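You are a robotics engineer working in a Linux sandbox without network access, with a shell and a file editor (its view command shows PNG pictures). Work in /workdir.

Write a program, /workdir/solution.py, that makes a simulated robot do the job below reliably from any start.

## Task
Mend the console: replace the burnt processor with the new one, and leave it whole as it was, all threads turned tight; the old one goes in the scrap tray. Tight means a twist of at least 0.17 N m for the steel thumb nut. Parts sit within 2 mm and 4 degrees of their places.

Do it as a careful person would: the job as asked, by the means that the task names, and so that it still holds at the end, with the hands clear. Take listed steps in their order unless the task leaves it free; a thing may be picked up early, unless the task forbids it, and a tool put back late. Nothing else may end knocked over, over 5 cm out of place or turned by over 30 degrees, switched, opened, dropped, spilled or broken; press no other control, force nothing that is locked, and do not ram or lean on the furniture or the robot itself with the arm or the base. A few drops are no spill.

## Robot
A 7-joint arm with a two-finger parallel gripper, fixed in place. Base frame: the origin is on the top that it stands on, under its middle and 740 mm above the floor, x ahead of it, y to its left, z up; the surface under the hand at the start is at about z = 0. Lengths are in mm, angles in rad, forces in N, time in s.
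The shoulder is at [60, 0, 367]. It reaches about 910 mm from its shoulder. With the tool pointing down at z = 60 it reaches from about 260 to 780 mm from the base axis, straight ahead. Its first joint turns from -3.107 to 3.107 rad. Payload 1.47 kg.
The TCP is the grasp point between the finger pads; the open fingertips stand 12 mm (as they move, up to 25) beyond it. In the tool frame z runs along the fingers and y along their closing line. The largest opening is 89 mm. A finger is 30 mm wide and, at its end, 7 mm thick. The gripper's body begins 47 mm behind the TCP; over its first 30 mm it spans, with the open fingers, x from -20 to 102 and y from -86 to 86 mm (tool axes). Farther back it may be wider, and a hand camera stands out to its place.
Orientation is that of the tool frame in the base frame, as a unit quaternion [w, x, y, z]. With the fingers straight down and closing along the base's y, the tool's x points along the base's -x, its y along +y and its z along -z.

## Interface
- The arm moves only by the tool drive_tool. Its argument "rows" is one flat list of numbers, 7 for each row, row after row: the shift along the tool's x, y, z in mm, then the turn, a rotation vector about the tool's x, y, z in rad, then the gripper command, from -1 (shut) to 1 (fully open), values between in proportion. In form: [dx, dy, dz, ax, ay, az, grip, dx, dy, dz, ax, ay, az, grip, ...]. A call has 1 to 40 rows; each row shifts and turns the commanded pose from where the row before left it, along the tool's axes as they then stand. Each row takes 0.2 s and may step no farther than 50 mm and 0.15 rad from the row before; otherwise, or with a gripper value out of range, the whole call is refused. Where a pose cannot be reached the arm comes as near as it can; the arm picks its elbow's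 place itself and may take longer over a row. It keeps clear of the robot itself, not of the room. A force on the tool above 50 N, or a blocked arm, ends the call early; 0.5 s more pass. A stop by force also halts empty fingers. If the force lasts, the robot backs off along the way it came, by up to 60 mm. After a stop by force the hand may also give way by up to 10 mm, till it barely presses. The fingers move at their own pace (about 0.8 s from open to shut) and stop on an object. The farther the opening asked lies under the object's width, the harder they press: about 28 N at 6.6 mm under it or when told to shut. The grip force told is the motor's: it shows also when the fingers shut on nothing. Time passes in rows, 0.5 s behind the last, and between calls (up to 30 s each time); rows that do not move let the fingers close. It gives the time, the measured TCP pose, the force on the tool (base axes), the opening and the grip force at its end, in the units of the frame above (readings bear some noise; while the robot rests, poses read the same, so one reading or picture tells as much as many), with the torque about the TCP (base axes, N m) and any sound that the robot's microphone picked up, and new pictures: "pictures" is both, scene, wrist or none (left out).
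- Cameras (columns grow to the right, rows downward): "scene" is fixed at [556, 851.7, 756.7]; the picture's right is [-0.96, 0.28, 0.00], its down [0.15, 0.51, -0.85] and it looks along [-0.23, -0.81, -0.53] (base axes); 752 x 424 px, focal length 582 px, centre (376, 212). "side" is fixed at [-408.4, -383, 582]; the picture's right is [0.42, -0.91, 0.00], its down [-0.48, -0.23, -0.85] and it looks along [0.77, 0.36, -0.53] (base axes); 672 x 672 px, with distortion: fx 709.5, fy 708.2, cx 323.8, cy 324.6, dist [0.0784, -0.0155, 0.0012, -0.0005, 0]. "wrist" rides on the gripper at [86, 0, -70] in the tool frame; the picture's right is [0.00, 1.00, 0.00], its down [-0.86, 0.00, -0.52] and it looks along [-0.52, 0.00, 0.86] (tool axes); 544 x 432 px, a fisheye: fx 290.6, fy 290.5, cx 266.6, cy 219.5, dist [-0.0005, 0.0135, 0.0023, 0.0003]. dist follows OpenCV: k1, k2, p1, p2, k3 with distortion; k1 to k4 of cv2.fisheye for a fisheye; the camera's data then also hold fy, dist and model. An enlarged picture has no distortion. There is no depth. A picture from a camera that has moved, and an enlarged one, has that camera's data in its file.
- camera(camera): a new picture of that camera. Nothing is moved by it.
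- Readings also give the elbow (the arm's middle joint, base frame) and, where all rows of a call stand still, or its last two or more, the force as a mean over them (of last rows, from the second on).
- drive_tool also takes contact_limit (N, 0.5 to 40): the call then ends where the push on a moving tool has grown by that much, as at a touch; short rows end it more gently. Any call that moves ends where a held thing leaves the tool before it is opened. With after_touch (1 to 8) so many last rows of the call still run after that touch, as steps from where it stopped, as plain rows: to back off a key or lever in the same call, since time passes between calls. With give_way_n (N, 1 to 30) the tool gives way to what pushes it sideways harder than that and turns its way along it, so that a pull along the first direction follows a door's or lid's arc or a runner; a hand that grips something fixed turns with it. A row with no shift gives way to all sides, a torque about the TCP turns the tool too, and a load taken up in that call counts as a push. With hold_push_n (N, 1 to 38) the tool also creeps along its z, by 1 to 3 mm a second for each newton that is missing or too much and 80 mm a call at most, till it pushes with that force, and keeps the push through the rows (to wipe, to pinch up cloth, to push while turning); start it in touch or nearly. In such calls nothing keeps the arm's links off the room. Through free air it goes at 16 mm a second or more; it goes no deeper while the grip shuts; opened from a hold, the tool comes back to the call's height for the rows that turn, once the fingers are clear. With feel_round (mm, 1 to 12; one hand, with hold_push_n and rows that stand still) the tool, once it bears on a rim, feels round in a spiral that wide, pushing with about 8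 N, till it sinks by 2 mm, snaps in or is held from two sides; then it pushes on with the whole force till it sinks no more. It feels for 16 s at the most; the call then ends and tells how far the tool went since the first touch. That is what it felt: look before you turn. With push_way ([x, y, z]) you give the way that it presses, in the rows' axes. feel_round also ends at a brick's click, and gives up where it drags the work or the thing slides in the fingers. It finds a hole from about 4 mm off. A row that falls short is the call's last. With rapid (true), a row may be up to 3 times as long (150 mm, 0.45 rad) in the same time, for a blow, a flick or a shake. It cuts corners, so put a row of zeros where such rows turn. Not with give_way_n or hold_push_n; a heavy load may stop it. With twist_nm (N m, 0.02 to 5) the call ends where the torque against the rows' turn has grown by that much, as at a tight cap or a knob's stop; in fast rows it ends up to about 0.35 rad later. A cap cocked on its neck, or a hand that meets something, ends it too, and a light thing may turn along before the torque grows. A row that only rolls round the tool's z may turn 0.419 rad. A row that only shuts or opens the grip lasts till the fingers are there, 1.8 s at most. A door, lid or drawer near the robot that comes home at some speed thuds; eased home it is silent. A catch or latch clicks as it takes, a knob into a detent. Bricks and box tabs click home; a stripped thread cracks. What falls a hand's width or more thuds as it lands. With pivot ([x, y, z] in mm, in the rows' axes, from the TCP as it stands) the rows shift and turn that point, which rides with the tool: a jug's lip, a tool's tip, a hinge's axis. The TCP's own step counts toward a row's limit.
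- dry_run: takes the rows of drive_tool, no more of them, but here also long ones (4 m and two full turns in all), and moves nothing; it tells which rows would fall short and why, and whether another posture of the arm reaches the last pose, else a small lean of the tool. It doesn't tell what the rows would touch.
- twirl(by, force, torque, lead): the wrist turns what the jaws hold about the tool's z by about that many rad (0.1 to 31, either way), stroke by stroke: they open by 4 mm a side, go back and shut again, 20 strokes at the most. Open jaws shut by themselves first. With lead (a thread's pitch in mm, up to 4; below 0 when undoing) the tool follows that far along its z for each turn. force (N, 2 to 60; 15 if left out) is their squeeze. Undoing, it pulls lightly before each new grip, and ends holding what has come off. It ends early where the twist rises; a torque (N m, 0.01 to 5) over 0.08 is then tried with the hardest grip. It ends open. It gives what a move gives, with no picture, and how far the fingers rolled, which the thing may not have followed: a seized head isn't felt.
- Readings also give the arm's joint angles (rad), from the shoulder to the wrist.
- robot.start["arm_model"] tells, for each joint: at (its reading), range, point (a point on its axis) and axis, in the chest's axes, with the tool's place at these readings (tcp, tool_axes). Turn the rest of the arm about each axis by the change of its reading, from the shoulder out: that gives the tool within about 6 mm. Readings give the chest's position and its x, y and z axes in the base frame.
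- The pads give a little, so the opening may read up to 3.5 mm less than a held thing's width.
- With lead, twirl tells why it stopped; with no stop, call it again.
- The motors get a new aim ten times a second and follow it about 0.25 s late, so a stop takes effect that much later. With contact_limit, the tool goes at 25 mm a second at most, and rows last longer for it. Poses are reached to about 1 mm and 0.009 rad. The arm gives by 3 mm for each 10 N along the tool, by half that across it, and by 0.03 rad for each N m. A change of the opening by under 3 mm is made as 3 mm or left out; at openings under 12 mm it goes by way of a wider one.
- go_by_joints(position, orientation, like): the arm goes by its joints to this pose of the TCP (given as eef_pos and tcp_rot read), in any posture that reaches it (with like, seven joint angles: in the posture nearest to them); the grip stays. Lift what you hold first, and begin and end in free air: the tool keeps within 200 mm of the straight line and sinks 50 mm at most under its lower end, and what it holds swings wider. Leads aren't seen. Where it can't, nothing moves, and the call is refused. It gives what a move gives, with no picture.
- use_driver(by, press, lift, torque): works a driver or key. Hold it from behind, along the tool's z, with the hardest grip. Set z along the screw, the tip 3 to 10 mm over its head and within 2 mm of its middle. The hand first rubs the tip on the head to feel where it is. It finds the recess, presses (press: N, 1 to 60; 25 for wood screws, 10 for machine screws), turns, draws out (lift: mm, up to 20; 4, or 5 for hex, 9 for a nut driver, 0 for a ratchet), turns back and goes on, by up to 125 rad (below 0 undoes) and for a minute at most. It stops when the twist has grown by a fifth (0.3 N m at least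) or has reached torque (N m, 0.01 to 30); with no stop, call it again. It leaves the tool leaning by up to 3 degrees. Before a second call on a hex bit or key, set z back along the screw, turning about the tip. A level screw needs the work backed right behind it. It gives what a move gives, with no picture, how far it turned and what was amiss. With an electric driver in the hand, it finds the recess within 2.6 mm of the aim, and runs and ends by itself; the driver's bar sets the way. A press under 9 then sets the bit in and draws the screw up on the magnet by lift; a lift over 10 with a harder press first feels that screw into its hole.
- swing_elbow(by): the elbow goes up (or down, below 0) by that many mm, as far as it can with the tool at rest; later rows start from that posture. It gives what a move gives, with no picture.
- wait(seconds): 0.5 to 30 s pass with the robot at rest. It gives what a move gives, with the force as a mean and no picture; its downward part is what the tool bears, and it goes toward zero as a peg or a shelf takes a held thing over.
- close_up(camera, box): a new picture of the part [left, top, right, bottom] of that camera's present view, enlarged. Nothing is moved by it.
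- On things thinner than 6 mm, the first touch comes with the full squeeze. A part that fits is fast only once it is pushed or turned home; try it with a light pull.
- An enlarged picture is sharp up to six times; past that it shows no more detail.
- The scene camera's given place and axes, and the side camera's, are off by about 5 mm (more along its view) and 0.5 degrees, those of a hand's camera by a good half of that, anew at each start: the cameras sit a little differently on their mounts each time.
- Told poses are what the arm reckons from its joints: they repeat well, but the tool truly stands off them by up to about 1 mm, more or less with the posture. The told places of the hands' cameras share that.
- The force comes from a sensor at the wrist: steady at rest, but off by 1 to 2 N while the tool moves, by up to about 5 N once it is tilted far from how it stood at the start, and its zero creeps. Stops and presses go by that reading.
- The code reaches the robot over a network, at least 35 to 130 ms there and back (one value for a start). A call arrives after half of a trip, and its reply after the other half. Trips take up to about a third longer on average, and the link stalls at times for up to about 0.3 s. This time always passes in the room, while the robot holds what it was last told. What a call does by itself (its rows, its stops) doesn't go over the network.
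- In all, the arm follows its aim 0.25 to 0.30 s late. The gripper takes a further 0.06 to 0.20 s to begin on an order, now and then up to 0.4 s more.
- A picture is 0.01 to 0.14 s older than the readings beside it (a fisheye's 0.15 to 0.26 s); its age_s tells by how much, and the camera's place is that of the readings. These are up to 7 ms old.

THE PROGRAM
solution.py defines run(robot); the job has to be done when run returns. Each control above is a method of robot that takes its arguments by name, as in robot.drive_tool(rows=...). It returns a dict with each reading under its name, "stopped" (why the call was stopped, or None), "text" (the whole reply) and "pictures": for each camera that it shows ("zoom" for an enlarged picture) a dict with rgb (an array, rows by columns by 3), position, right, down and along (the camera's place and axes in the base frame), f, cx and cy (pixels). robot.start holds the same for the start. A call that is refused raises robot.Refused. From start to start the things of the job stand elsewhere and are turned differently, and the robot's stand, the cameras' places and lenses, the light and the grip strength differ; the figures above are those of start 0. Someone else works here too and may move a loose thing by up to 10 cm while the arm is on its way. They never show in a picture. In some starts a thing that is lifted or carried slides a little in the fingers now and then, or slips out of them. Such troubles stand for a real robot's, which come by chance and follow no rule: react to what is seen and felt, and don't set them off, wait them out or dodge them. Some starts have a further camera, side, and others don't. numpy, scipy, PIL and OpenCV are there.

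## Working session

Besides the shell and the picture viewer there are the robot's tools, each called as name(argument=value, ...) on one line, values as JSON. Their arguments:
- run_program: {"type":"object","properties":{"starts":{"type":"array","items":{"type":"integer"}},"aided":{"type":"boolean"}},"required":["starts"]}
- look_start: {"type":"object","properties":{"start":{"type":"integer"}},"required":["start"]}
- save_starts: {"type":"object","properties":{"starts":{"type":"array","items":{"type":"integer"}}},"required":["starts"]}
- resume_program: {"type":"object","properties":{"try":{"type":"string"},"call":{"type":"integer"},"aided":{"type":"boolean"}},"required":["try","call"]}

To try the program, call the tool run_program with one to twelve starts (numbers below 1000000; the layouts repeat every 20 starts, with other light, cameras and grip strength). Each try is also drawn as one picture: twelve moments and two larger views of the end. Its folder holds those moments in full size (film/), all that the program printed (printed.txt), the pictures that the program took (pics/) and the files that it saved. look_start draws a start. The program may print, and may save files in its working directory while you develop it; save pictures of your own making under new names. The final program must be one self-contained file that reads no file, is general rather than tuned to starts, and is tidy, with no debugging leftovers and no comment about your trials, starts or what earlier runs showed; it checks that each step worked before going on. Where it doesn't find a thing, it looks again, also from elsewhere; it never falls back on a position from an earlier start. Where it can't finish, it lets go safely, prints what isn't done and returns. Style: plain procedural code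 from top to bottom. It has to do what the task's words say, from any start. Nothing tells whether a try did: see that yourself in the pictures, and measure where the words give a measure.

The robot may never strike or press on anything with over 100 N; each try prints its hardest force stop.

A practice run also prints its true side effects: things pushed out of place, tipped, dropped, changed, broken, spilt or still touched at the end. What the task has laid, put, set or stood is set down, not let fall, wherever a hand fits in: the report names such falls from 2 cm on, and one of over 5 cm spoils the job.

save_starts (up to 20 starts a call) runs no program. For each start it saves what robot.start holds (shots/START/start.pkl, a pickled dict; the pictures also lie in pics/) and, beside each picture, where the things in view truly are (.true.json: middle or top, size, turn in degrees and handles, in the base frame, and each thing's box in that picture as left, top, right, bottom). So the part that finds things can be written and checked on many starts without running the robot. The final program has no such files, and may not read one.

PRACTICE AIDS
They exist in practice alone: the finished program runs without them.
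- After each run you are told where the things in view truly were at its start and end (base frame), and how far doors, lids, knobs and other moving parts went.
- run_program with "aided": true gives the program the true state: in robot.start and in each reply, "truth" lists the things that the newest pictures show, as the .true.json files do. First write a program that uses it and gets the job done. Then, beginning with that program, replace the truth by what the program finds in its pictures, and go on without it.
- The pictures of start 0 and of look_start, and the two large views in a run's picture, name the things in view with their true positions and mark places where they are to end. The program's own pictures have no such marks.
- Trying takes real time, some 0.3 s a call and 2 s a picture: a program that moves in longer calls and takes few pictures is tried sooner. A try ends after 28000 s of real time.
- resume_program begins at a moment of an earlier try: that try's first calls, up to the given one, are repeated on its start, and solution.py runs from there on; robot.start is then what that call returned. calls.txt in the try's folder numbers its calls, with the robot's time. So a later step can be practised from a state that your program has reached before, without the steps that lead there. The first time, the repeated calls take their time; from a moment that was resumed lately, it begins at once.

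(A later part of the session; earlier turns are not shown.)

```bash
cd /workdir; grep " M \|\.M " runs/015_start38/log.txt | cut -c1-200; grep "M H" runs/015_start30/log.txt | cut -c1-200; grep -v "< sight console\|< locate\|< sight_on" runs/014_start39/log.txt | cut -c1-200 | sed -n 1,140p
```

```text
   5   16.6 .M H(322.6,97.4,349.7 h90.4 l-0.2) wide [ 85.41  -0.19 -69.86] rot [1.1 2.  0.5] zoom [ 85.41  -0.19 -69.86] eef None keys 4
   9   21.1 .M H(322.1,98.4,230.1 h89.8 l-0.0) wide [ 85.5   -0.24 -69.6 ] rot [ 1.1  4.2 -0.6] zoom [ 85.5   -0.24 -69.6 ] eef None keys 4
  13   26.6 .M H(274.3,80.1,160.1 h-24.6 l0.1) wide [ 86.75   0.75 -69.87] rot [4.2 3.1 1.6] zoom [ 86.75   0.75 -69.87] eef None keys 4
  18   37.6 .M H(273.9,80.1,160.3 h141.6 l0.0) wide [ 85.48  -0.63 -69.85] rot [1.5 1.3 0.4] zoom [ 85.48  -0.63 -69.85] eef None keys 4
  22   42.3 .M H(274.2,80.2,160.1 h90.0 l0.1) wide [ 85.2   -0.   -70.08] rot [2.1 3.1 0.2] zoom [ 85.2   -0.   -70.08] eef None keys 4
  26   47.8 M H(273.6,78.7,139.6 h19.8 l0.1) wide [ 86.16   0.82 -70.03] rot [ 3.2  2.1 -0.2] zoom [ 86.16   0.82 -70.03] eef None keys 4
  30   53.8 M H(273.6,78.8,139.9 h97.1 l0.1) wide [ 85.48  -0.19 -69.77] rot [1.1 4.6 2.1] zoom [ 85.49  -0.29 -69.77] eef None keys 4
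  34   58.3 M H(273.9,78.8,139.7 h174.5 l-0.0) wide [ 86.1   -0.96 -69.9 ] rot [ 0.4  1.9 -0. ] zoom [ 86.1   -0.96 -69.9 ] eef None keys 4
  38   66.5 M H(273.7,78.7,139.9 h-57.1 l-0.2) wide [ 87.13   0.52 -69.81] rot [ 3.8  0.4 -0.1] zoom [ 87.13   0.52 -69.81] eef None keys 4
  42   72.1 M H(274.0,78.8,139.8 h19.9 l-0.2) wide [ 86.03   0.97 -69.93] rot [3.7 2.2 1.6] zoom [ 86.03   0.97 -69.93] eef None keys 4
   4   14.1 .M H(531.9,-338.6,349.9 h0.1 l-0.2) wide [ 85.52   0.53 -69.84] rot [ 0.5  0.7 -0.5] zoom [ 85.52   0.43 -69.84] eef None keys 4
   8   18.7 .M H(530.3,-324.4,229.7 h-0.2 l0.1) wide [ 85.54   0.66 -69.73] rot [-1.6 -0.6  1.6] zoom [ 85.54   0.66 -69.73] eef None keys 4
  12   24.4 .M H(530.6,-324.4,160.1 h-114.7 l-0.1) wide [ 86.72   0.45 -69.75] rot [-0.9 -0.5  0.1] zoom [ 86.72   0.45 -69.75] eef None keys 4
  16   31.1 .M H(530.5,-323.9,159.4 h51.3 l-0.3) wide [ 85.43  -0.15 -69.98] rot [ 0.3 -0.4 -1.1] zoom [ 85.43  -0.15 -69.98] eef None keys 4
  20   35.9 .M H(530.2,-324.4,159.6 h-0.2 l-0.0) wide [ 85.7    0.32 -69.8 ] rot [-1.3  0.8 -0.9] zoom [ 85.7    0.32 -69.8 ] eef None keys 4
  24   40.9 M H(529.3,-324.6,139.7 h-34.6 l0.1) wide [ 85.94   0.97 -69.74] rot [-0.9 -0.5  1.1] zoom [ 85.94   0.97 -69.74] eef None keys 4
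  28   45.4 M H(529.3,-324.3,140.0 h42.5 l-0.1) wide [ 85.62  -0.52 -69.9 ] rot [-0.8  0.8  0.1] zoom [ 85.62  -0.52 -69.9 ] eef None keys 4
  32   50.1 M H(529.4,-324.4,140.1 h119.8 l-0.1) wide [ 86.25  -0.76 -69.95] rot [-0.  -1.3 -0.8] zoom [ 86.25  -0.76 -69.95] eef None keys 4
  37   64.3 M H(529.6,-324.4,140.0 h-111.9 l0.2) wide [ 86.99   0.28 -69.76] rot [-1.3  1.  -0.3] zoom [ 86.99   0.28 -69.76] eef None keys 4
  41   68.6 M H(529.3,-324.6,139.7 h-34.6 l0.0) wide [ 86.03   0.98 -69.7 ] rot [-1.2 -1.2  0.7] zoom [ 86.03   0.98 -69.7 ] eef None keys 4
   0    0.0 > find_console 
   2   15.2 .! go_by_joints {} [331.6, -66.2, 349.9] w88.7 F[-0.1, 0.3, 0.2] j[-0. -1.] 
   4   16.3 < find_console  = P(326.8,-61.9,0.0 y45.5 t0.0) 
   4   16.3 > calibrate 
  17   40.5 < calibrate  = None [-1.64  1.66  8.39] [-5.5 -1.   2.2] P(320.2,-66.1,0.0 y45.3 t0.0) T[321.0, -67.0, 62.0]y-135.0t0
  17   40.5 > survey 
  22   50.1 ..< sight new processor P(378.3,157.7,3.0 y45.3 t0.0) = P(379.3,157.1,10.0 y45.5 t0.0) q[0.6, 0.47, 0.47, 0.51, 0.98, 0.93]
  22   50.1 .< spot_in new processor = P(379.3,157.1,10.0 y45.5 t0.0) 
  22   50.1 .< spot_in tray = None 
  27   58.3 ..< sight tray P(233.7,-295.7,0.0 y51.9 t0.0) = P(233.7,-296.3,-0.0 y51.4 t0.0) q[1.0, 1.0, 1.0]
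  27   58.3 .< spot_in tray = P(233.7,-296.3,-0.0 y51.4 t0.0) 
  30   64.2 < survey  = None 
  30   64.2 > take_off first nut
  30   64.2 .> unscrew first nut
  41   77.6 ...< line_up H(359.8,-26.7,123.2 h45.3 l0.0) = None err [-0.25  0.15  0.72] [-1.  2. -4.]
  42   79.7 ..< reach_for first nut 2 = P(359.8,-26.7,70.0 y45.3 t0.0) H(359.4,-26.6,97.1 h44.9 l-0.1) j3 0.2
  42   79.7 ..> turn_nut 5.31
 117  190.1 ..< turn_nut 5.31 = True 
 117  190.1 .< unscrew first nut = True 
 117  190.1 .> pick first nut
 130  203.3 ...< line_up H(359.0,-26.1,126.0 h45.6 l0.0) = None err [-0.17  0.03  0.09] [ 1. -2. -1.]
 131  205.3 ..< reach_for first nut = P(359.0,-26.1,74.8 y45.6 t0.1) H(358.8,-25.9,100.7 h45.4 l0.1) j3 0.0
 134  207.6 ...< measure_held [2 2 0.20] = True [-0.14 -0.66 26.09] [ 4. -1. -4.] w24.5 q[0.88]
 135  209.0 ...< lower -10.00 6 = -0.30 H(358.8,-26.2,110.6 h45.5 l0.1) F[0.2, 0.0, -0.5] [0.54 14.55 0.00]
 136  210.8 ...< lower -29.40 6 = 0.10 H(359.6,-26.2,140.1 h45.4 l0.1) F[0.3, -0.1, -0.6] [0.32 44.05 0.00]
 136  210.8 ..< lift first nut P(359.0,-26.1,74.8 y45.6 t0.1) = True 
 136  210.8 .< pick first nut = True 
 136  210.8 .> park first nut
 136  210.8 ..< free_place first nut = P(412.7,70.2,0.0 y45.3 t0.0) 
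 139  214.0 ...< measure_held  = True [-0.13 -0.86 25.9 ] [ 3. -1. -4.] w24.5 q[0.89]
 141  221.2 ....! drive_tool {'contact_limit': 3} [412.8, 69.8, 26.1] w24.5 F[0.2, 0.6, 0.3] j[ 0.  -0.4] stopped in row 8: the force on the tool changed by as much as was asked; the commanded pose no
 141  221.2 ...< lower 18 3 = 7.00 H(412.8,69.8,26.1 h45.4 l0.1) F[0.2, 0.6, 0.3] [110.06 -69.77 0.00]
 143  227.7 ...< lower -113.90 6 = 1.20 H(412.8,70.4,141.2 h45.4 l0.1) F[0.0, 0.5, 0.0] 
 143  227.7 ..< set_down P(412.7,70.2,0.0 y45.3 t0.0) = True 
 143  227.7 .< park first nut = None 
 146  230.0 ..< sight first nut P(412.2,70.3,0.2 y45.6 t0.0) = P(412.1,70.0,-0.0 y45.6 t0.0) q[0.9, 0.9, 0.89]
 146  230.0 < take_off first nut = None 
 146  230.0 > take_off second nut
 146  230.0 .> unscrew second nut
 155  240.7 ...< line_up H(280.0,-105.6,123.4 h45.7 l0.0) = None err [-0.12  0.11  1.16] [-1. -3. -1.]
 156  242.8 ..< reach_for second nut 2 = P(280.0,-105.6,70.2 y45.7 t0.0) H(280.1,-105.6,99.3 h45.6 l0.1) j3 -0.2
 156  242.8 ..> turn_nut 5.16
 231  357.5 ..< turn_nut 5.16 = True 
 231  357.5 .< unscrew second nut = True 
 231  357.5 .> pick second nut
 244  370.6 ...< line_up H(279.1,-105.4,125.7 h45.5 l0.0) = None err [ 0.03  0.25 -0.48] [-3. -3.  2.]
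 245  372.7 ..< reach_for second nut = P(279.1,-105.4,74.5 y45.5 t0.0) H(279.0,-105.0,101.6 h45.4 l-0.0) j3 -0.4
 248  375.0 ...< measure_held [2 2 0.20] = True [-0.78 -0.8  27.3 ] [ 4.  0. -1.] w24.0 q[0.85]
 249  376.3 ...< lower -10.00 6 = -1.50 H(278.9,-105.1,110.3 h45.4 l-0.1) F[-0.1, 0.1, -0.6] [1.35 12.85 0.00]
 250  378.2 ...< lower -29.70 6 = 0.00 H(278.8,-105.5,140.0 h45.5 l-0.0) F[0.0, 0.1, -0.7] [1.38 42.55 0.00]
 250  378.2 ..< lift second nut P(279.1,-105.4,74.5 y45.5 t0.0) = True 
 250  378.2 .< pick second nut = True 
 250  378.2 .> park second nut
 250  378.2 ..< free_place second nut = P(298.1,82.3,0.0 y45.3 t0.0) 
 253  382.5 ...< measure_held  = True [-0.75 -0.92 26.99] [ 4.  1. -1.] w24.0 q[0.89]
 255  390.0 ....! drive_tool {'contact_limit': 3} [300.5, 82.3, 27.1] w24.0 F[-0.1, 0.1, -0.4] j[-0.1 -0.3] stopped in row 9: the force on the tool changed by as much as was asked; the commanded pose 
 255  390.0 ...< lower 18 3 = 4.80 H(300.5,82.3,27.1 h44.9 l-0.1) F[-0.1, 0.1, -0.4] [188.78 -70.04 0.00]
 257  396.5 ...< lower -112.90 6 = -0.80 H(299.4,82.6,139.2 h44.9 l-0.1) F[0.1, 0.3, -0.3] 
 257  396.5 ..< set_down P(298.1,82.3,0.0 y45.3 t0.0) = True 
 257  396.5 .< park second nut = None 
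 260  398.9 ..< sight second nut P(299.4,82.3,0.1 y45.0 t0.1) = P(298.7,82.3,-0.0 y45.0 t0.0) q[0.89, 0.89, 0.89]
 260  398.9 < take_off second nut = None 
 260  398.9 > take_off fan
 260  398.9 .> pick fan
 276  417.4 ...< line_up H(318.6,-65.9,105.1 h45.7 l0.0) = None err [ 0.11  0.01 -0.26] [-6. -2.  1.]
 277  419.5 ..< reach_for fan = P(318.6,-65.9,55.3 y45.7 t0.0) H(318.9,-66.2,80.9 h45.8 l-0.1) j3 -0.2
 280  422.4 ...< measure_held [2 2 0.20] = True [ 0.28 -0.88 25.48] [7. 0. 7.] w50.3 q[0.98]
 281  423.8 ...< lower -10.00 6 = -0.60 H(318.5,-66.3,90.2 h45.8 l-0.1) F[0.1, 0.1, -1.1] [0.60 9.75 0.00]
 282  426.4 ...< lower -49.80 6 = 0.40 H(319.0,-66.1,140.4 h45.8 l-0.1) F[0.1, -0.1, -1.0] [0.38 59.95 0.00]
 282  426.4 ..< lift fan P(318.6,-65.9,55.3 y45.7 t0.0) = True 
 282  426.4 .< pick fan = True 
 282  426.4 .> park fan
 282  426.4 ..< free_place fan = P(497.7,53.7,0.0 y45.3 t0.0) 
 285  429.7 ...< measure_held  = True [ 0.17 -0.88 25.5 ] [10.  1.  7.] w50.3 q[0.93]
 287  437.3 ....! drive_tool {'contact_limit': 3} [498.4, 54.0, 25.9] w50.3 F[0.3, 0.4, 0.1] j[-0.  -0.7] stopped in row 8: the force on the tool changed by as much as was asked; the commanded pose no
 287  437.3 ...< lower 18 3 = 6.50 H(498.4,54.0,25.9 h45.8 l-0.1) F[0.3, 0.4, 0.1] [215.96 -54.57 0.00]
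 289  443.5 ...< lower -114.10 6 = 1.20 H(496.9,54.7,141.2 h45.6 l-0.1) F[0.2, 0.3, -0.4] 
 289  443.5 ..< set_down P(497.7,53.7,0.0 y45.3 t0.0) = True 
 289  443.5 .< park fan = None 
 292  445.9 ..< sight fan P(498.0,54.5,0.4 y45.4 t0.1) = P(498.0,54.3,0.0 y45.6 t0.0) q[1.0, 1.0, 1.0]
 292  445.9 < take_off fan = None 
 292  445.9 > take_off heat sink
 292  445.9 .> pick heat sink
 303  459.7 ...< line_up H(318.7,-65.6,78.4 h45.7 l0.0) = None err [-0.17  0.04  0.58] [ 1. -2. -5.]
 304  461.7 ..< reach_for heat sink = P(318.7,-65.6,29.4 y45.7 t0.1) H(318.9,-64.9,52.8 h45.4 l0.1) j3 0.0
 307  464.6 ...< measure_held [2 2 0.20] = True [-0.64 -0.6  23.66] [ 4. -2. -5.] w52.0 q[0.96]
 308  466.0 ...< lower -10.00 6 = -0.60 H(318.8,-65.6,62.4 h45.2 l0.1) F[1.6, -0.1, -1.8] [0.68 9.75 0.00]
 309  469.8 ...< lower -77.60 6 = -0.60 H(318.7,-65.6,139.4 h45.3 l0.1) F[0.0, 0.3, -1.2] [0.75 86.75 0.00]
 309  469.8 ..< lift heat sink P(318.7,-65.6,29.4 y45.7 t0.1) = True 
 309  469.8 .< pick heat sink = True 
 309  469.8 .> park heat sink
 309  469.8 ..< free_place heat sink = P(255.2,166.9,0.0 y45.3 t0.0) 
 312  474.8 ...< measure_held  = True [-0.67 -0.87 23.29] [ 5. -1. -3.] w52.0 q[0.94]
 314  481.9 ....! drive_tool {'contact_limit': 3} [254.8, 167.4, 24.2] w52.0 F[0.6, 0.2, -1.6] j[-0.1  0.1] stopped in row 8: the force on the tool changed by as much as was asked; the commanded pose 
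 314  481.9 ...< lower 18 3 = 7.80 H(254.8,167.4,24.2 h45.3 l0.2) F[0.6, 0.2, -1.6] [242.15 -28.08 0.00]
 316  488.6 ...< lower -115.80 6 = -0.60 H(254.5,167.4,139.4 h45.3 l0.2) F[0.2, 0.4, -0.7] 
 316  488.6 ..< set_down P(255.2,166.9,0.0 y45.3 t0.0) = True 
 316  488.6 .< park heat sink = None 
 319  490.9 ..< sight heat sink P(253.8,167.5,0.9 y45.4 t0.1) = P(253.7,167.4,0.0 y45.5 t0.0) q[0.98, 0.98, 0.98]
 319  490.9 < take_off heat sink = None 
 319  490.9 > scrap burnt processor
 322  498.5 ..< sight tray P(233.7,-296.3,-0.0 y51.4 t0.0) = P(232.9,-296.2,-0.0 y51.4 t0.0) q[1.0, 1.0, 1.0]
 322  498.5 .> pick burnt processor
 333  513.9 ...< line_up H(318.6,-65.5,66.3 h45.6 l0.0) = None err [ 0.11 -0.06  0.08] [-1. -3.  4.]
 334  516.0 ..< reach_for burnt processor = P(318.4,-65.5,20.3 y45.6 t0.5) H(318.9,-65.1,41.0 h45.8 l0.1) j3 0.1
 337  518.8 ...< measure_held [2 2 0.20] = True [-0.81 -0.49 20.86] [  3.  -5. -10.] w44.0 q[0.83]
 338  520.2 ...< lower -10.00 6 = -0.40 H(317.7,-65.3,50.8 h45.6 l-0.0) F[-0.1, 0.5, -0.2] [1.56 9.85 0.01]
 339  521.6 ...< lower -18.06 6 = -0.66 H(318.2,-65.0,68.2 h45.6 l-0.0) F[0.1, 0.1, -0.5] [1.07 27.25 0.01]
 339  521.6 ..< lift burnt processor P(318.4,-65.5,20.3 y45.6 t0.5) = True 
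 339  521.6 .< pick burnt processor = True 
 339  521.6 .> put_in_tray burnt processor
 339  521.6 ...< low_way H(233.2,-297.0,24.9 h-39.2 l0.3) = [20] 
 342  527.4 ...< measure_held  = True [-1.14  0.4  20.96] [  1.  -6. -11.] w44.0 q[0.18, 0.82, 0.48, 0.37, 0.19, 0.21]
 344  532.2 ....! drive_tool {'contact_limit': 3} [232.5, -297.0, 27.7] w44.0 F[0.3, 0.0, 0.6] j[-0.3 -1.1] stopped in row 7: the force on the tool changed by as much as was asked; the commanded pose 
 344  532.2 ...< lower 18 3 = 10.40 H(232.5,-297.0,27.7 h-39.3 l0.3) F[0.3, 0.0, 0.6] [246.98 -13.35 1.47]
 346  533.3 ...< measure_held  = True [-0.87  0.29 20.61] [ 3. -6. -6.] w44.0 q[0.86]
 348  539.9 ...< lower -112.40 6 = 0.50 H(231.8,-296.3,140.5 h-39.7 l0.3) F[-0.1, -0.3, -0.4] 
 348  539.9 ..< set_down P(232.9,-296.2,4.0 y-38.6 t0.0) = True 
 348  539.9 .< put_in_tray burnt processor = None 
 351  544.4 ..< sight tray P(232.9,-296.2,-0.0 y51.4 t0.0) = P(232.2,-296.4,-0.0 y51.2 t0.0) q[1.0, 1.0, 1.0]
 354  549.0 ..< sight burnt processor P(231.8,-296.7,7.1 y-38.8 t0.3) = P(230.9,-296.1,4.0 y-39.4 t0.0) q[0.42, 0.5, 0.49, 0.41, 0.91, 0.9]
 354  549.0 < scrap burnt processor = None 
 354  549.0 > put_on new processor
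 354  549.0 .> pick new processor
 357  555.1 ....< sight new processor P(379.3,157.1,10.0 y45.5 t0.0) = P(379.6,156.7,10.0 y45.3 t0.0) q[0.63, 0.51, 0.51, 0.54, 1.0, 1.0]
 363  565.5 ...< line_up H(379.6,156.7,56.0 h45.3 l0.0) = None err [-0.27  0.18 -0.2 ] [-3. -3. -2.]
 364  567.5 ..< reach_for new processor = P(379.6,156.7,10.0 y45.3 t0.0) H(380.2,156.4,31.5 h45.2 l0.0) j3 -0.0
 367  570.4 ...< measure_held [2 2 0.20] = True [-0.94 -0.51 21.48] [ 1.  2. -6.] w43.5 q[0.99]
 368  571.7 ...< lower -10.00 6 = -0.50 H(379.9,156.5,41.1 h45.2 l-0.3) F[0.4, 0.3, -0.4] [229.69 -0.46 0.00]
 369  573.6 ...< lower -28.38 6 = 0.12 H(380.0,156.4,69.6 h45.2 l-0.3) F[0.2, 0.2, -0.2] [229.62 28.04 0.00]
 369  573.6 ..< lift new processor P(379.6,156.7,10.0 y45.3 t0.0) = True 
 369  573.6 .< pick new processor = True 
 369  573.6 .> put_on_seat new processor
 369  573.6 ..< low_way H(319.4,-65.1,41.6 h45.1 l-0.1) = [26] 
 374  581.8 ..< measure_held  = True [-0.78 -0.89 21.39] [-1.  0. -9.] w43.5 q[0.89]
 379  585.7 ..< measure_held  = True [-0.8  -0.63 21.41] [ 1. -1. -7.] w43.5 q[0.99]
 387  594.1 ..< line_up H(319.5,-65.5,48.7 h45.0 l0.1) = None err [-0.05 -0.19 -0.56] [ 8. -2.  0.]
 388  595.9 ...! drive_tool {'contact_limit': 4} [319.2, -65.6, 41.7] w43.5 F[-0.1, 0.0, 0.3] j[ 0.  -1.1] stopped in row 5: the force on the tool changed by as much as was asked; the commanded pose n
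 388  595.9 ..< lower 9.43 4 = 3.03 H(319.2,-65.6,41.7 h45.0 l0.4) F[-0.1, 0.0, 0.3] [0.20 0.03 0.01]
 389  597.7 ...! drive_tool {'contact_limit': 12} [319.3, -65.6, 41.5] w43.5 F[0.0, 0.3, 0.8] j[ 0.  -1.1] stopped in row 6: the force on the tool changed by as much as was asked; the commanded pose n
```

```bash
cd /workdir && grep -c "feel_round" runs/014*/log.txt; grep -c "> unscrew" runs/014*/log.txt; grep -v "< sight console" runs/014_start26/log.txt | cut -c1-220 | awk '$1>=140 && $1<=300' | head -70
```

```text
runs/014_start20/log.txt:1
runs/014_start23/log.txt:1
runs/014_start26/log.txt:3
runs/014_start28/log.txt:1
runs/014_start29/log.txt:1
runs/014_start31/log.txt:0
runs/014_start33/log.txt:3
runs/014_start37/log.txt:1
runs/014_start38/log.txt:0
runs/014_start39/log.txt:0
runs/014_start20/log.txt:2
runs/014_start23/log.txt:2
runs/014_start26/log.txt:3
runs/014_start28/log.txt:2
runs/014_start29/log.txt:2
runs/014_start31/log.txt:2
runs/014_start33/log.txt:2
runs/014_start37/log.txt:2
runs/014_start38/log.txt:2
runs/014_start39/log.txt:2
 149  226.9 ...< line_up H(710.5,257.0,128.1 h46.5 l0.0) = None err [-0.09 -0.31  0.16] [-1.  2.  3.]
 150  229.0 ..< reach_for first nut 2 = P(710.5,257.0,74.9 y46.5 t0.1) H(710.5,257.5,102.3 h46.7 l-0.1) j3 0.1
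 150  229.0 ..> turn_nut 0.80
 165  249.6 ..< turn_nut 0.80 = True 
 165  249.6 .< unscrew first nut = True 
 165  249.6 .> pick first nut
 170  256.4 ....< sight_on_seat first nut = P(710.6,257.2,76.1 y46.5 t0.0) q[0.41, 0.87, 0.87] T[711.0, 257.0, 81.0]y82.0t0 T[633.0, 176.0, 76.0]y-134.0t0
 170  256.4 ...< locate first nut = P(710.6,257.2,76.1 y46.5 t0.0) q[0.41, 0.87, 0.87] T[711.0, 257.0, 81.0]y82.0t0 T[633.0, 176.0, 76.0]y-134.0t0
 181  269.4 ...< line_up H(710.6,257.2,127.3 h46.5 l0.0) = None err [-0.17 -0.09 -0.2 ] [2. 1. 4.]
 182  271.5 ..< reach_for first nut = P(710.6,257.2,76.1 y46.5 t0.0) H(710.5,257.2,102.7 h46.7 l0.0) j3 0.1
 185  273.9 ...< measure_held [2 2 0.20] = True [ 1.12 -0.67 26.54] [ 0. -1.  4.] w24.7 q[0.93]
 186  275.5 ...< lower -10.00 6 = -0.60 H(710.3,257.0,112.0 h46.7 l0.2) F[0.3, 0.3, -0.2] [1.13 15.41 0.00]
 187  277.3 ...< lower -28.00 6 = 0.60 H(710.8,257.2,140.6 h46.7 l0.2) F[0.0, 0.3, -0.3] [1.42 44.01 0.00]
 187  277.3 ..< lift first nut P(710.6,257.2,76.1 y46.5 t0.0) = True 
 187  277.3 .< pick first nut = True 
 187  277.3 .> park first nut
 187  277.3 ..< free_place first nut = P(618.1,347.7,0.0 y45.4 t0.0) 
 190  280.5 ...< measure_held  = True [ 1.08 -0.56 26.42] [1. 0. 4.] w24.7 q[0.83]
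 192  287.9 ....! drive_tool {'contact_limit': 3} [621.1, 347.4, 28.1] w24.7 F[0.0, 0.0, 0.8] j[ 0.1 -0.2] stopped in row 9: the force on the tool changed by as much as was asked; the commanded pose now lies on the row's
 192  287.9 ...< lower 18 3 = 6.80 H(621.1,347.4,28.1 h45.4 l-0.0) F[0.0, 0.0, 0.8] [127.65 -68.37 0.00]
 194  294.7 ...< lower -111.80 6 = 1.10 H(620.2,346.3,141.1 h45.4 l0.1) F[0.1, 0.2, 0.1] 
 194  294.7 ..< set_down P(618.1,347.7,0.0 y45.4 t0.0) = True 
 194  294.7 .< park first nut = None 
 197  297.1 ..< sight first nut P(621.5,348.6,1.7 y45.2 t0.0) = P(618.9,347.0,-0.0 y45.2 t0.0) q[0.89, 0.88, 0.88]
 197  297.1 .< locate first nut = P(618.9,347.0,-0.0 y45.2 t0.0) q[0.89, 0.88, 0.88] T[620.0, 347.0, 7.0]y80.0t0 T[633.0, 176.0, 76.0]y-134.0t0
 197  297.1 < take_off first nut = None 
 197  297.1 > take_off second nut
 197  297.1 .> unscrew second nut
 202  302.0 ....< sight_on_seat second nut = P(633.2,176.5,70.6 y46.5 t0.1) q[0.91, 0.91, 0.92] T[620.0, 347.0, 7.0]y80.0t0 T[633.0, 176.0, 76.0]y-134.0t0
 202  302.0 ...< locate second nut = P(633.2,176.5,70.6 y46.5 t0.1) q[0.91, 0.91, 0.92] T[620.0, 347.0, 7.0]y80.0t0 T[633.0, 176.0, 76.0]y-134.0t0
 212  313.8 ...< line_up H(633.2,176.5,123.8 h46.5 l0.0) = None err [0.16 0.25 0.01] [-0.  0. -1.]
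 213  315.9 ..< reach_for second nut 2 = P(633.2,176.5,70.6 y46.5 t0.1) H(633.7,176.7,98.5 h46.4 l-0.0) j3 0.1
 213  315.9 ..> turn_nut 4.94
 283  421.3 ..< turn_nut 4.94 = True 
 283  421.3 .< unscrew second nut = True 
 283  421.3 .> pick second nut
 288  427.7 ....< sight_on_seat second nut = P(632.8,176.5,74.8 y46.5 t0.0) q[0.83, 0.82, 0.82] T[620.0, 347.0, 7.0]y80.0t0 T[633.0, 177.0, 81.0]y-67.0t0
 288  427.7 ...< locate second nut = P(632.8,176.5,74.8 y46.5 t0.0) q[0.83, 0.82, 0.82] T[620.0, 347.0, 7.0]y80.0t0 T[633.0, 177.0, 81.0]y-67.0t0
 299  440.2 ...< line_up H(632.7,176.5,126.0 h46.5 l0.0) = None err [-0.63  0.36  0.04] [ 1. -2.  1.]
 300  442.5 ..< reach_for second nut = P(632.8,176.5,74.8 y46.5 t0.0) H(633.2,176.2,100.7 h46.6 l0.0) j3 0.2
```

```bash
cd /workdir && grep -v "< sight console" runs/014_start39/log.txt | cut -c1-230 | awk '$1>=500' | head -150
```

```text
 504  758.1 ..< measure_held  = True [ 0.41 -0.74 26.42] [ 5.  3. -6.] w24.5 q[0.9]
 509  762.3 ..< measure_held  = True [ 0.4  -0.57 25.99] [ 5.  3. -6.] w24.5 q[0.83]
 517  770.9 ..< line_up H(358.2,-26.7,112.1 h45.4 l0.0) = None err [-0.06 -0.26 -0.39] [-4. -2. -2.]
 518  773.0 ...! drive_tool {'contact_limit': 4} [357.9, -26.6, 100.8] w24.5 F[-0.3, -0.1, 0.5] j[ 0.2 -0.9] stopped in row 7: the force on the tool changed by as much as was asked; the commanded pose now lies on the row's line, a
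 518  773.0 ..< lower 18.61 4 = 7.71 H(357.9,-26.6,100.8 h45.3 l-0.1) F[-0.3, -0.1, 0.5] [0.23 4.71 0.00]
 520  776.4 ..< lower -39.20 6 = 0.70 H(358.2,-26.3,140.7 h45.3 l-0.1) F[0.3, 0.4, -0.2] 
 520  776.4 .< put_on_seat first nut = True 
 525  780.1 ...< sight_on_seat first nut = P(357.9,-25.7,74.9 y45.5 t0.0) q[0.91, 0.9, 0.9] T[359.0, -26.0, 81.0]y94.0t0 T[300.0, 82.0, 7.0]y31.0t0
 525  780.1 ..< locate first nut = P(357.9,-25.7,74.9 y45.5 t0.0) q[0.91, 0.9, 0.9] T[359.0, -26.0, 81.0]y94.0t0 T[300.0, 82.0, 7.0]y31.0t0
 525  780.1 .< sits_right first nut = True 
 525  780.1 < put_on first nut = None 
 525  780.1 > run_down first nut
 530  784.2 ...< sight_on_seat first nut = P(357.9,-25.7,75.0 y45.5 t0.0) q[0.92, 0.92, 0.92] T[359.0, -26.0, 81.0]y94.0t0 T[300.0, 82.0, 7.0]y31.0t0
 530  784.2 ..< locate first nut = P(357.9,-25.7,75.0 y45.5 t0.0) q[0.92, 0.92, 0.92] T[359.0, -26.0, 81.0]y94.0t0 T[300.0, 82.0, 7.0]y31.0t0
 534  789.0 ..< line_up H(357.9,-25.7,128.2 h45.5 l0.0) = None err [ 0.21 -0.22  0.95] [ 5. -2. -4.]
 535  791.0 .< reach_for first nut 2 = P(357.9,-25.7,75.0 y45.5 t0.0) H(358.4,-26.1,103.0 h45.3 l0.3) j3 0.2
 535  791.0 .> turn_nut -4.38
 600  890.0 .< turn_nut -4.38 = True 
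 605  896.9 ...< sight_on_seat first nut = P(357.6,-25.4,70.5 y45.6 t0.0) q[0.93, 0.93, 0.92] T[358.0, -26.0, 77.0]y-77.0t0 T[300.0, 82.0, 7.0]y31.0t0
 605  896.9 ..< locate first nut = P(357.6,-25.4,70.5 y45.6 t0.0) q[0.93, 0.93, 0.92] T[358.0, -26.0, 77.0]y-77.0t0 T[300.0, 82.0, 7.0]y31.0t0
 616  909.2 ..< line_up H(357.6,-25.4,123.7 h45.6 l0.0) = None err [ 0.22 -0.33 -0.15] [-7.  1.  8.]
 617  911.2 .< reach_for first nut 2 = P(357.6,-25.4,70.5 y45.6 t0.0) H(357.7,-25.3,99.3 h46.1 l-0.3) j3 -0.3
 617  911.2 < run_down first nut = None 
 617  911.2 > put_on second nut
 617  911.2 .> pick second nut
 620  914.8 ....< sight second nut P(298.7,82.3,-0.0 y45.0 t0.0) = P(298.9,82.4,-0.0 y45.0 t0.0) q[0.84, 0.86, 0.86]
 620  914.8 ...< locate second nut = P(298.9,82.4,-0.0 y45.0 t0.0) q[0.84, 0.86, 0.86] T[358.0, -26.0, 77.0]y-77.0t0 T[300.0, 82.0, 7.0]y31.0t0
 626  924.5 ...< line_up H(298.9,82.4,51.2 h45.6 l0.0) = None err [0.   0.04 0.6 ] [3. 3. 1.]
 627  926.6 ..< reach_for second nut = P(298.9,82.4,-0.0 y45.0 t0.0) H(299.2,82.0,25.5 h45.5 l0.3) j3 0.1
 628  927.8 ...< measure_held [2 2 0.20] = False [-0.05 -0.5  25.4 ] [ 2. -4. 10.] w0.0 q[0.84, 0.86, 0.86]
 630  934.3 ...< lower -114.70 6 = 0.70 H(299.2,81.7,140.7 h45.5 l0.2) F[0.2, 0.5, -0.3] 
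 630  934.3 ..< lift second nut P(298.9,82.4,-0.0 y45.0 t0.0) = False 
 630  934.3 .< pick second nut = False 
 630  934.3 .> pick second nut
 633  936.6 ....< sight second nut P(298.9,82.4,-0.0 y45.0 t0.0) = None q[0.0, 0.0, 0.0, 0.0, 0.0, 0.0]
 637  939.5 .....< sight second nut P(310.8,163.1,3.0 y45.6 t0.0) = P(310.4,162.3,-0.0 y45.6 t0.0) q[0.88, 0.87, 0.87]
 637  939.5 ....< spot_in second nut = P(310.4,162.3,-0.0 y45.6 t0.0) 
 640  942.5 ....< sight second nut P(310.4,162.3,-0.0 y45.6 t0.0) = P(310.8,162.1,-0.0 y45.6 t0.0) q[0.28, 0.32, 0.38, 0.36, 0.73, 0.76]
 640  942.5 ...< locate second nut = P(310.8,162.1,-0.0 y45.6 t0.0) q[0.28, 0.32, 0.38, 0.36, 0.73, 0.76] T[358.0, -26.0, 77.0]y-77.0t0 T[312.0, 162.0, 7.0]y43.0t0
 646  952.7 ...< line_up H(310.8,162.1,51.2 h45.6 l0.0) = None err [0.15 0.19 1.2 ] [ 2. -6. -1.]
 647  954.8 ..< reach_for second nut = P(310.8,162.1,-0.0 y45.6 t0.0) H(310.3,162.5,25.8 h45.5 l0.3) j3 0.0
 650  957.1 ...< measure_held [2 2 0.20] = True [ 0.34 -0.53 25.79] [ 1. -3. -1.] w24.8 q[0.9]
 651  958.3 ...< lower -10.00 6 = 0.00 H(310.3,161.9,35.8 h45.5 l0.2) F[0.2, 0.5, -0.6] [269.71 -60.03 0.00]
 652  963.1 ...< lower -104.20 6 = 0.70 H(310.0,162.3,140.7 h45.5 l0.3) F[0.7, 0.7, -0.8] [270.10 44.87 0.00]
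 652  963.1 ..< lift second nut P(310.8,162.1,-0.0 y45.6 t0.0) = True 
 652  963.1 .< pick second nut = True 
 652  963.1 .> put_on_seat second nut
 657  969.9 ..< measure_held  = True [ 0.38 -0.71 25.98] [ 0. -3. -1.] w24.8 q[0.91]
 662  974.2 ..< measure_held  = True [ 0.37 -0.73 25.87] [ 0. -3. -1.] w24.8 q[0.89]
 670  982.6 ..< line_up H(278.9,-105.7,111.9 h45.6 l0.0) = None err [0.26 0.17 0.06] [-3. -3.  0.]
 671  984.7 ...! drive_tool {'contact_limit': 4} [278.7, -106.0, 100.7] w24.8 F[0.4, 0.5, -0.1] j[-0.8 -0.9] stopped in row 8: the force on the tool changed by as much as was asked; the commanded pose now lies on the row's line, a
 671  984.7 ..< lower 19.06 4 = 7.76 H(278.7,-106.0,100.7 h45.6 l0.0) F[0.4, 0.5, -0.1] [0.43 4.76 0.01]
 673  988.0 ..< lower -38.90 6 = -0.30 H(279.0,-105.7,139.7 h45.6 l-0.0) F[0.4, 0.7, -0.4] 
 673  988.0 .< put_on_seat second nut = True 
 678  992.0 ...< sight_on_seat second nut = P(278.6,-104.8,74.6 y45.5 t0.1) q[0.84, 0.86, 0.84] T[358.0, -26.0, 77.0]y-77.0t0 T[280.0, -105.0, 81.0]y42.0t0
 678  992.0 ..< locate second nut = P(278.6,-104.8,74.6 y45.5 t0.1) q[0.84, 0.86, 0.84] T[358.0, -26.0, 77.0]y-77.0t0 T[280.0, -105.0, 81.0]y42.0t0
 678  992.0 .< sits_right second nut = True 
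 678  992.0 < put_on second nut = None 
 678  992.0 > tighten second nut
 678  992.0 .> run_down second nut
 683  996.5 ....< sight_on_seat second nut = P(278.5,-104.9,74.6 y45.5 t0.1) q[0.86, 0.86, 0.86] T[358.0, -26.0, 77.0]y-77.0t0 T[280.0, -105.0, 81.0]y42.0t0
 683  996.5 ...< locate second nut = P(278.5,-104.9,74.6 y45.5 t0.1) q[0.86, 0.86, 0.86] T[358.0, -26.0, 77.0]y-77.0t0 T[280.0, -105.0, 81.0]y42.0t0
 693 1008.0 ...< line_up H(278.6,-104.9,127.8 h45.5 l0.0) = None err [-0.07  0.2   0.24] [ 4. -5.  3.]
 694 1010.0 ..< reach_for second nut 2 = P(278.5,-104.9,74.6 y45.5 t0.1) H(278.7,-105.0,102.3 h45.6 l0.4) j3 -0.8
 694 1010.0 ..> turn_nut -4.12
 754 1102.5 ..< turn_nut -4.12 = True 
 759 1110.0 ....< sight_on_seat second nut = P(277.9,-104.4,71.2 y45.2 t0.1) q[0.86, 0.87, 0.88] T[358.0, -26.0, 77.0]y-77.0t0 T[279.0, -105.0, 77.0]y-9.0t0
 759 1110.0 ...< locate second nut = P(277.9,-104.4,71.2 y45.2 t0.1) q[0.86, 0.87, 0.88] T[358.0, -26.0, 77.0]y-77.0t0 T[279.0, -105.0, 77.0]y-9.0t0
 770 1122.7 ...< line_up H(277.9,-104.4,124.4 h45.2 l0.0) = None err [ 0.2  -0.29  0.64] [-2. -5. -1.]
 771 1124.7 ..< reach_for second nut 2 = P(277.9,-104.4,71.2 y45.2 t0.1) H(277.3,-103.9,98.9 h45.0 l0.1) j3 -0.8
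 771 1124.7 ..> turn_nut -0.60
 781 1138.8 ..< turn_nut -0.60 = True 
 786 1145.8 ....< sight_on_seat second nut = P(277.3,-104.0,70.2 y45.1 t0.1) q[0.9, 0.88, 0.88] T[358.0, -26.0, 77.0]y-78.0t0 T[278.0, -105.0, 76.0]y79.0t0
 786 1145.8 ...< locate second nut = P(277.3,-104.0,70.2 y45.1 t0.1) q[0.9, 0.88, 0.88] T[358.0, -26.0, 77.0]y-78.0t0 T[278.0, -105.0, 76.0]y79.0t0
 794 1155.5 ...< line_up H(277.3,-104.1,123.4 h45.1 l0.0) = None err [-0.14 -0.03 -0.  ] [ 1.  3. -3.]
 795 1157.5 ..< reach_for second nut 2 = P(277.3,-104.0,70.2 y45.1 t0.1) H(277.4,-103.9,98.7 h44.9 l-0.1) j3 -0.9
 795 1157.5 .< run_down second nut = None 
 797 1166.9 .! twirl {'by': 2.8} [278.1, -105.1, 98.4] w37.6 F[0.6, 1.0, -0.1] j[-0.3  1.2] fingers rolled: 2.793 | strokes: 2
 799 1187.1 .! twirl {'by': 2.8} [278.3, -104.2, 98.3] w37.2 F[0.6, 0.8, -0.3] j[-0.5 -0.6] fingers rolled: 1.361 | strokes: 2 | stopped: the twist at the wrist rose to the torque asked for
 804 1191.5 ..< sight_on_seat second nut = P(277.1,-104.1,69.6 y45.0 t0.0) q[0.86, 0.86, 0.28] T[358.0, -26.0, 77.0]y-78.0t0 T[278.0, -104.0, 76.0]y-140.0t0
 804 1191.5 .< locate second nut = P(277.1,-104.1,69.6 y45.0 t0.0) q[0.86, 0.86, 0.28] T[358.0, -26.0, 77.0]y-78.0t0 T[278.0, -104.0, 76.0]y-140.0t0
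 804 1191.5 < tighten second nut = None 
 804 1191.5 > tighten first nut
 804 1191.5 .> run_down first nut
 809 1196.1 ....< sight_on_seat first nut = P(356.8,-25.3,70.4 y44.9 t0.1) q[0.9, 0.9, 0.9] T[358.0, -26.0, 77.0]y-78.0t0 T[278.0, -104.0, 76.0]y-140.0t0
 809 1196.1 ...< locate first nut = P(356.8,-25.3,70.4 y44.9 t0.1) q[0.9, 0.9, 0.9] T[358.0, -26.0, 77.0]y-78.0t0 T[278.0, -104.0, 76.0]y-140.0t0
 813 1201.2 ...< line_up H(356.8,-25.3,123.6 h44.9 l0.0) = None err [ 0.1  -0.16  0.54] [-2. -1.  3.]
 814 1203.2 ..< reach_for first nut 2 = P(356.8,-25.3,70.4 y44.9 t0.1) H(356.9,-24.9,98.5 h45.1 l-0.0) j3 -0.4
 814 1203.2 .< run_down first nut = None 
 816 1216.3 .! twirl {'by': 2.8} [357.2, -25.3, 98.2] w37.6 F[0.4, 1.3, -0.1] j[-0.2  1.4] fingers rolled: 2.793 | strokes: 2
 818 1231.7 .! twirl {'by': 2.8} [357.5, -24.9, 97.8] w37.2 F[0.7, 1.3, 0.0] j[-0.1 -1. ] fingers rolled: 0.367 | strokes: 2 | stopped: the twist at the wrist rose to the torque asked for
 823 1235.3 ..< sight_on_seat first nut = P(356.4,-24.9,70.2 y45.1 t0.0) q[0.92, 0.9, 0.9] T[357.0, -25.0, 76.0]y157.0t0 T[278.0, -104.0, 76.0]y-139.0t0
 823 1235.3 .< locate first nut = P(356.4,-24.9,70.2 y45.1 t0.0) q[0.92, 0.9, 0.9] T[357.0, -25.0, 76.0]y157.0t0 T[278.0, -104.0, 76.0]y-139.0t0
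 823 1235.3 < tighten first nut = None 
 823 1235.3 > tighten second nut
 823 1235.3 .> run_down second nut
 828 1240.2 ....< sight_on_seat second nut = P(277.1,-103.8,70.2 y45.1 t0.0) q[0.92, 0.92, 0.93] T[357.0, -25.0, 76.0]y157.0t0 T[278.0, -104.0, 76.0]y-139.0t0
 828 1240.2 ...< locate second nut = P(277.1,-103.8,70.2 y45.1 t0.0) q[0.92, 0.92, 0.93] T[357.0, -25.0, 76.0]y157.0t0 T[278.0, -104.0, 76.0]y-139.0t0
 839 1252.7 ...< line_up H(277.1,-103.8,123.4 h45.1 l0.0) = None err [-0.33  0.58 -0.11] [-0.  6.  1.]
 840 1254.8 ..< reach_for second nut 2 = P(277.1,-103.8,70.2 y45.1 t0.0) H(277.0,-103.7,97.9 h45.3 l-0.3) j3 -0.3
 840 1254.8 .< run_down second nut = None 
 842 1267.9 .! twirl {'by': 2.8} [277.5, -104.1, 97.8] w37.2 F[0.8, 1.3, -0.3] j[-0.3 -1.2] fingers rolled: 0.017 | strokes: 2 | stopped: the twist at the wrist rose to the torque asked for
 847 1271.8 ..< sight_on_seat second nut = P(276.9,-103.8,70.1 y45.1 t0.1) q[0.9, 0.89, 0.23] T[357.0, -25.0, 76.0]y157.0t0 T[278.0, -104.0, 76.0]y-139.0t0
 847 1271.8 .< locate second nut = P(276.9,-103.8,70.1 y45.1 t0.1) q[0.9, 0.89, 0.23] T[357.0, -25.0, 76.0]y157.0t0 T[278.0, -104.0, 76.0]y-139.0t0
 847 1271.8 < tighten second nut = None 
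 847 1271.8 > scrap burnt processor
 850 1276.4 ..< sight tray P(232.2,-296.4,-0.0 y51.2 t0.0) = P(232.5,-296.3,-0.0 y51.2 t0.0) q[1.0, 1.0, 1.0]
 850 1276.4 .< locate tray = P(232.5,-296.3,-0.0 y51.2 t0.0) q[1.0, 1.0, 1.0] T[233.0, -296.0, 4.0]y51.0tNone T[233.0, -296.0, 11.0]y-129.0t0
 853 1280.9 ..< sight burnt processor P(230.9,-296.1,4.0 y-39.4 t0.0) = P(230.9,-296.2,4.0 y-39.4 t0.0) q[0.48, 0.46, 0.47, 0.47, 0.9, 0.9]
 853 1280.9 .< locate burnt processor = P(230.9,-296.2,4.0 y-39.4 t0.0) q[0.48, 0.46, 0.47, 0.47, 0.9, 0.9] T[232.0, -297.0, 9.0]y140.0t0
 853 1280.9 < scrap burnt processor = None 
 853 1280.9 > withdraw 
 854 1283.1 < withdraw  = None 
```

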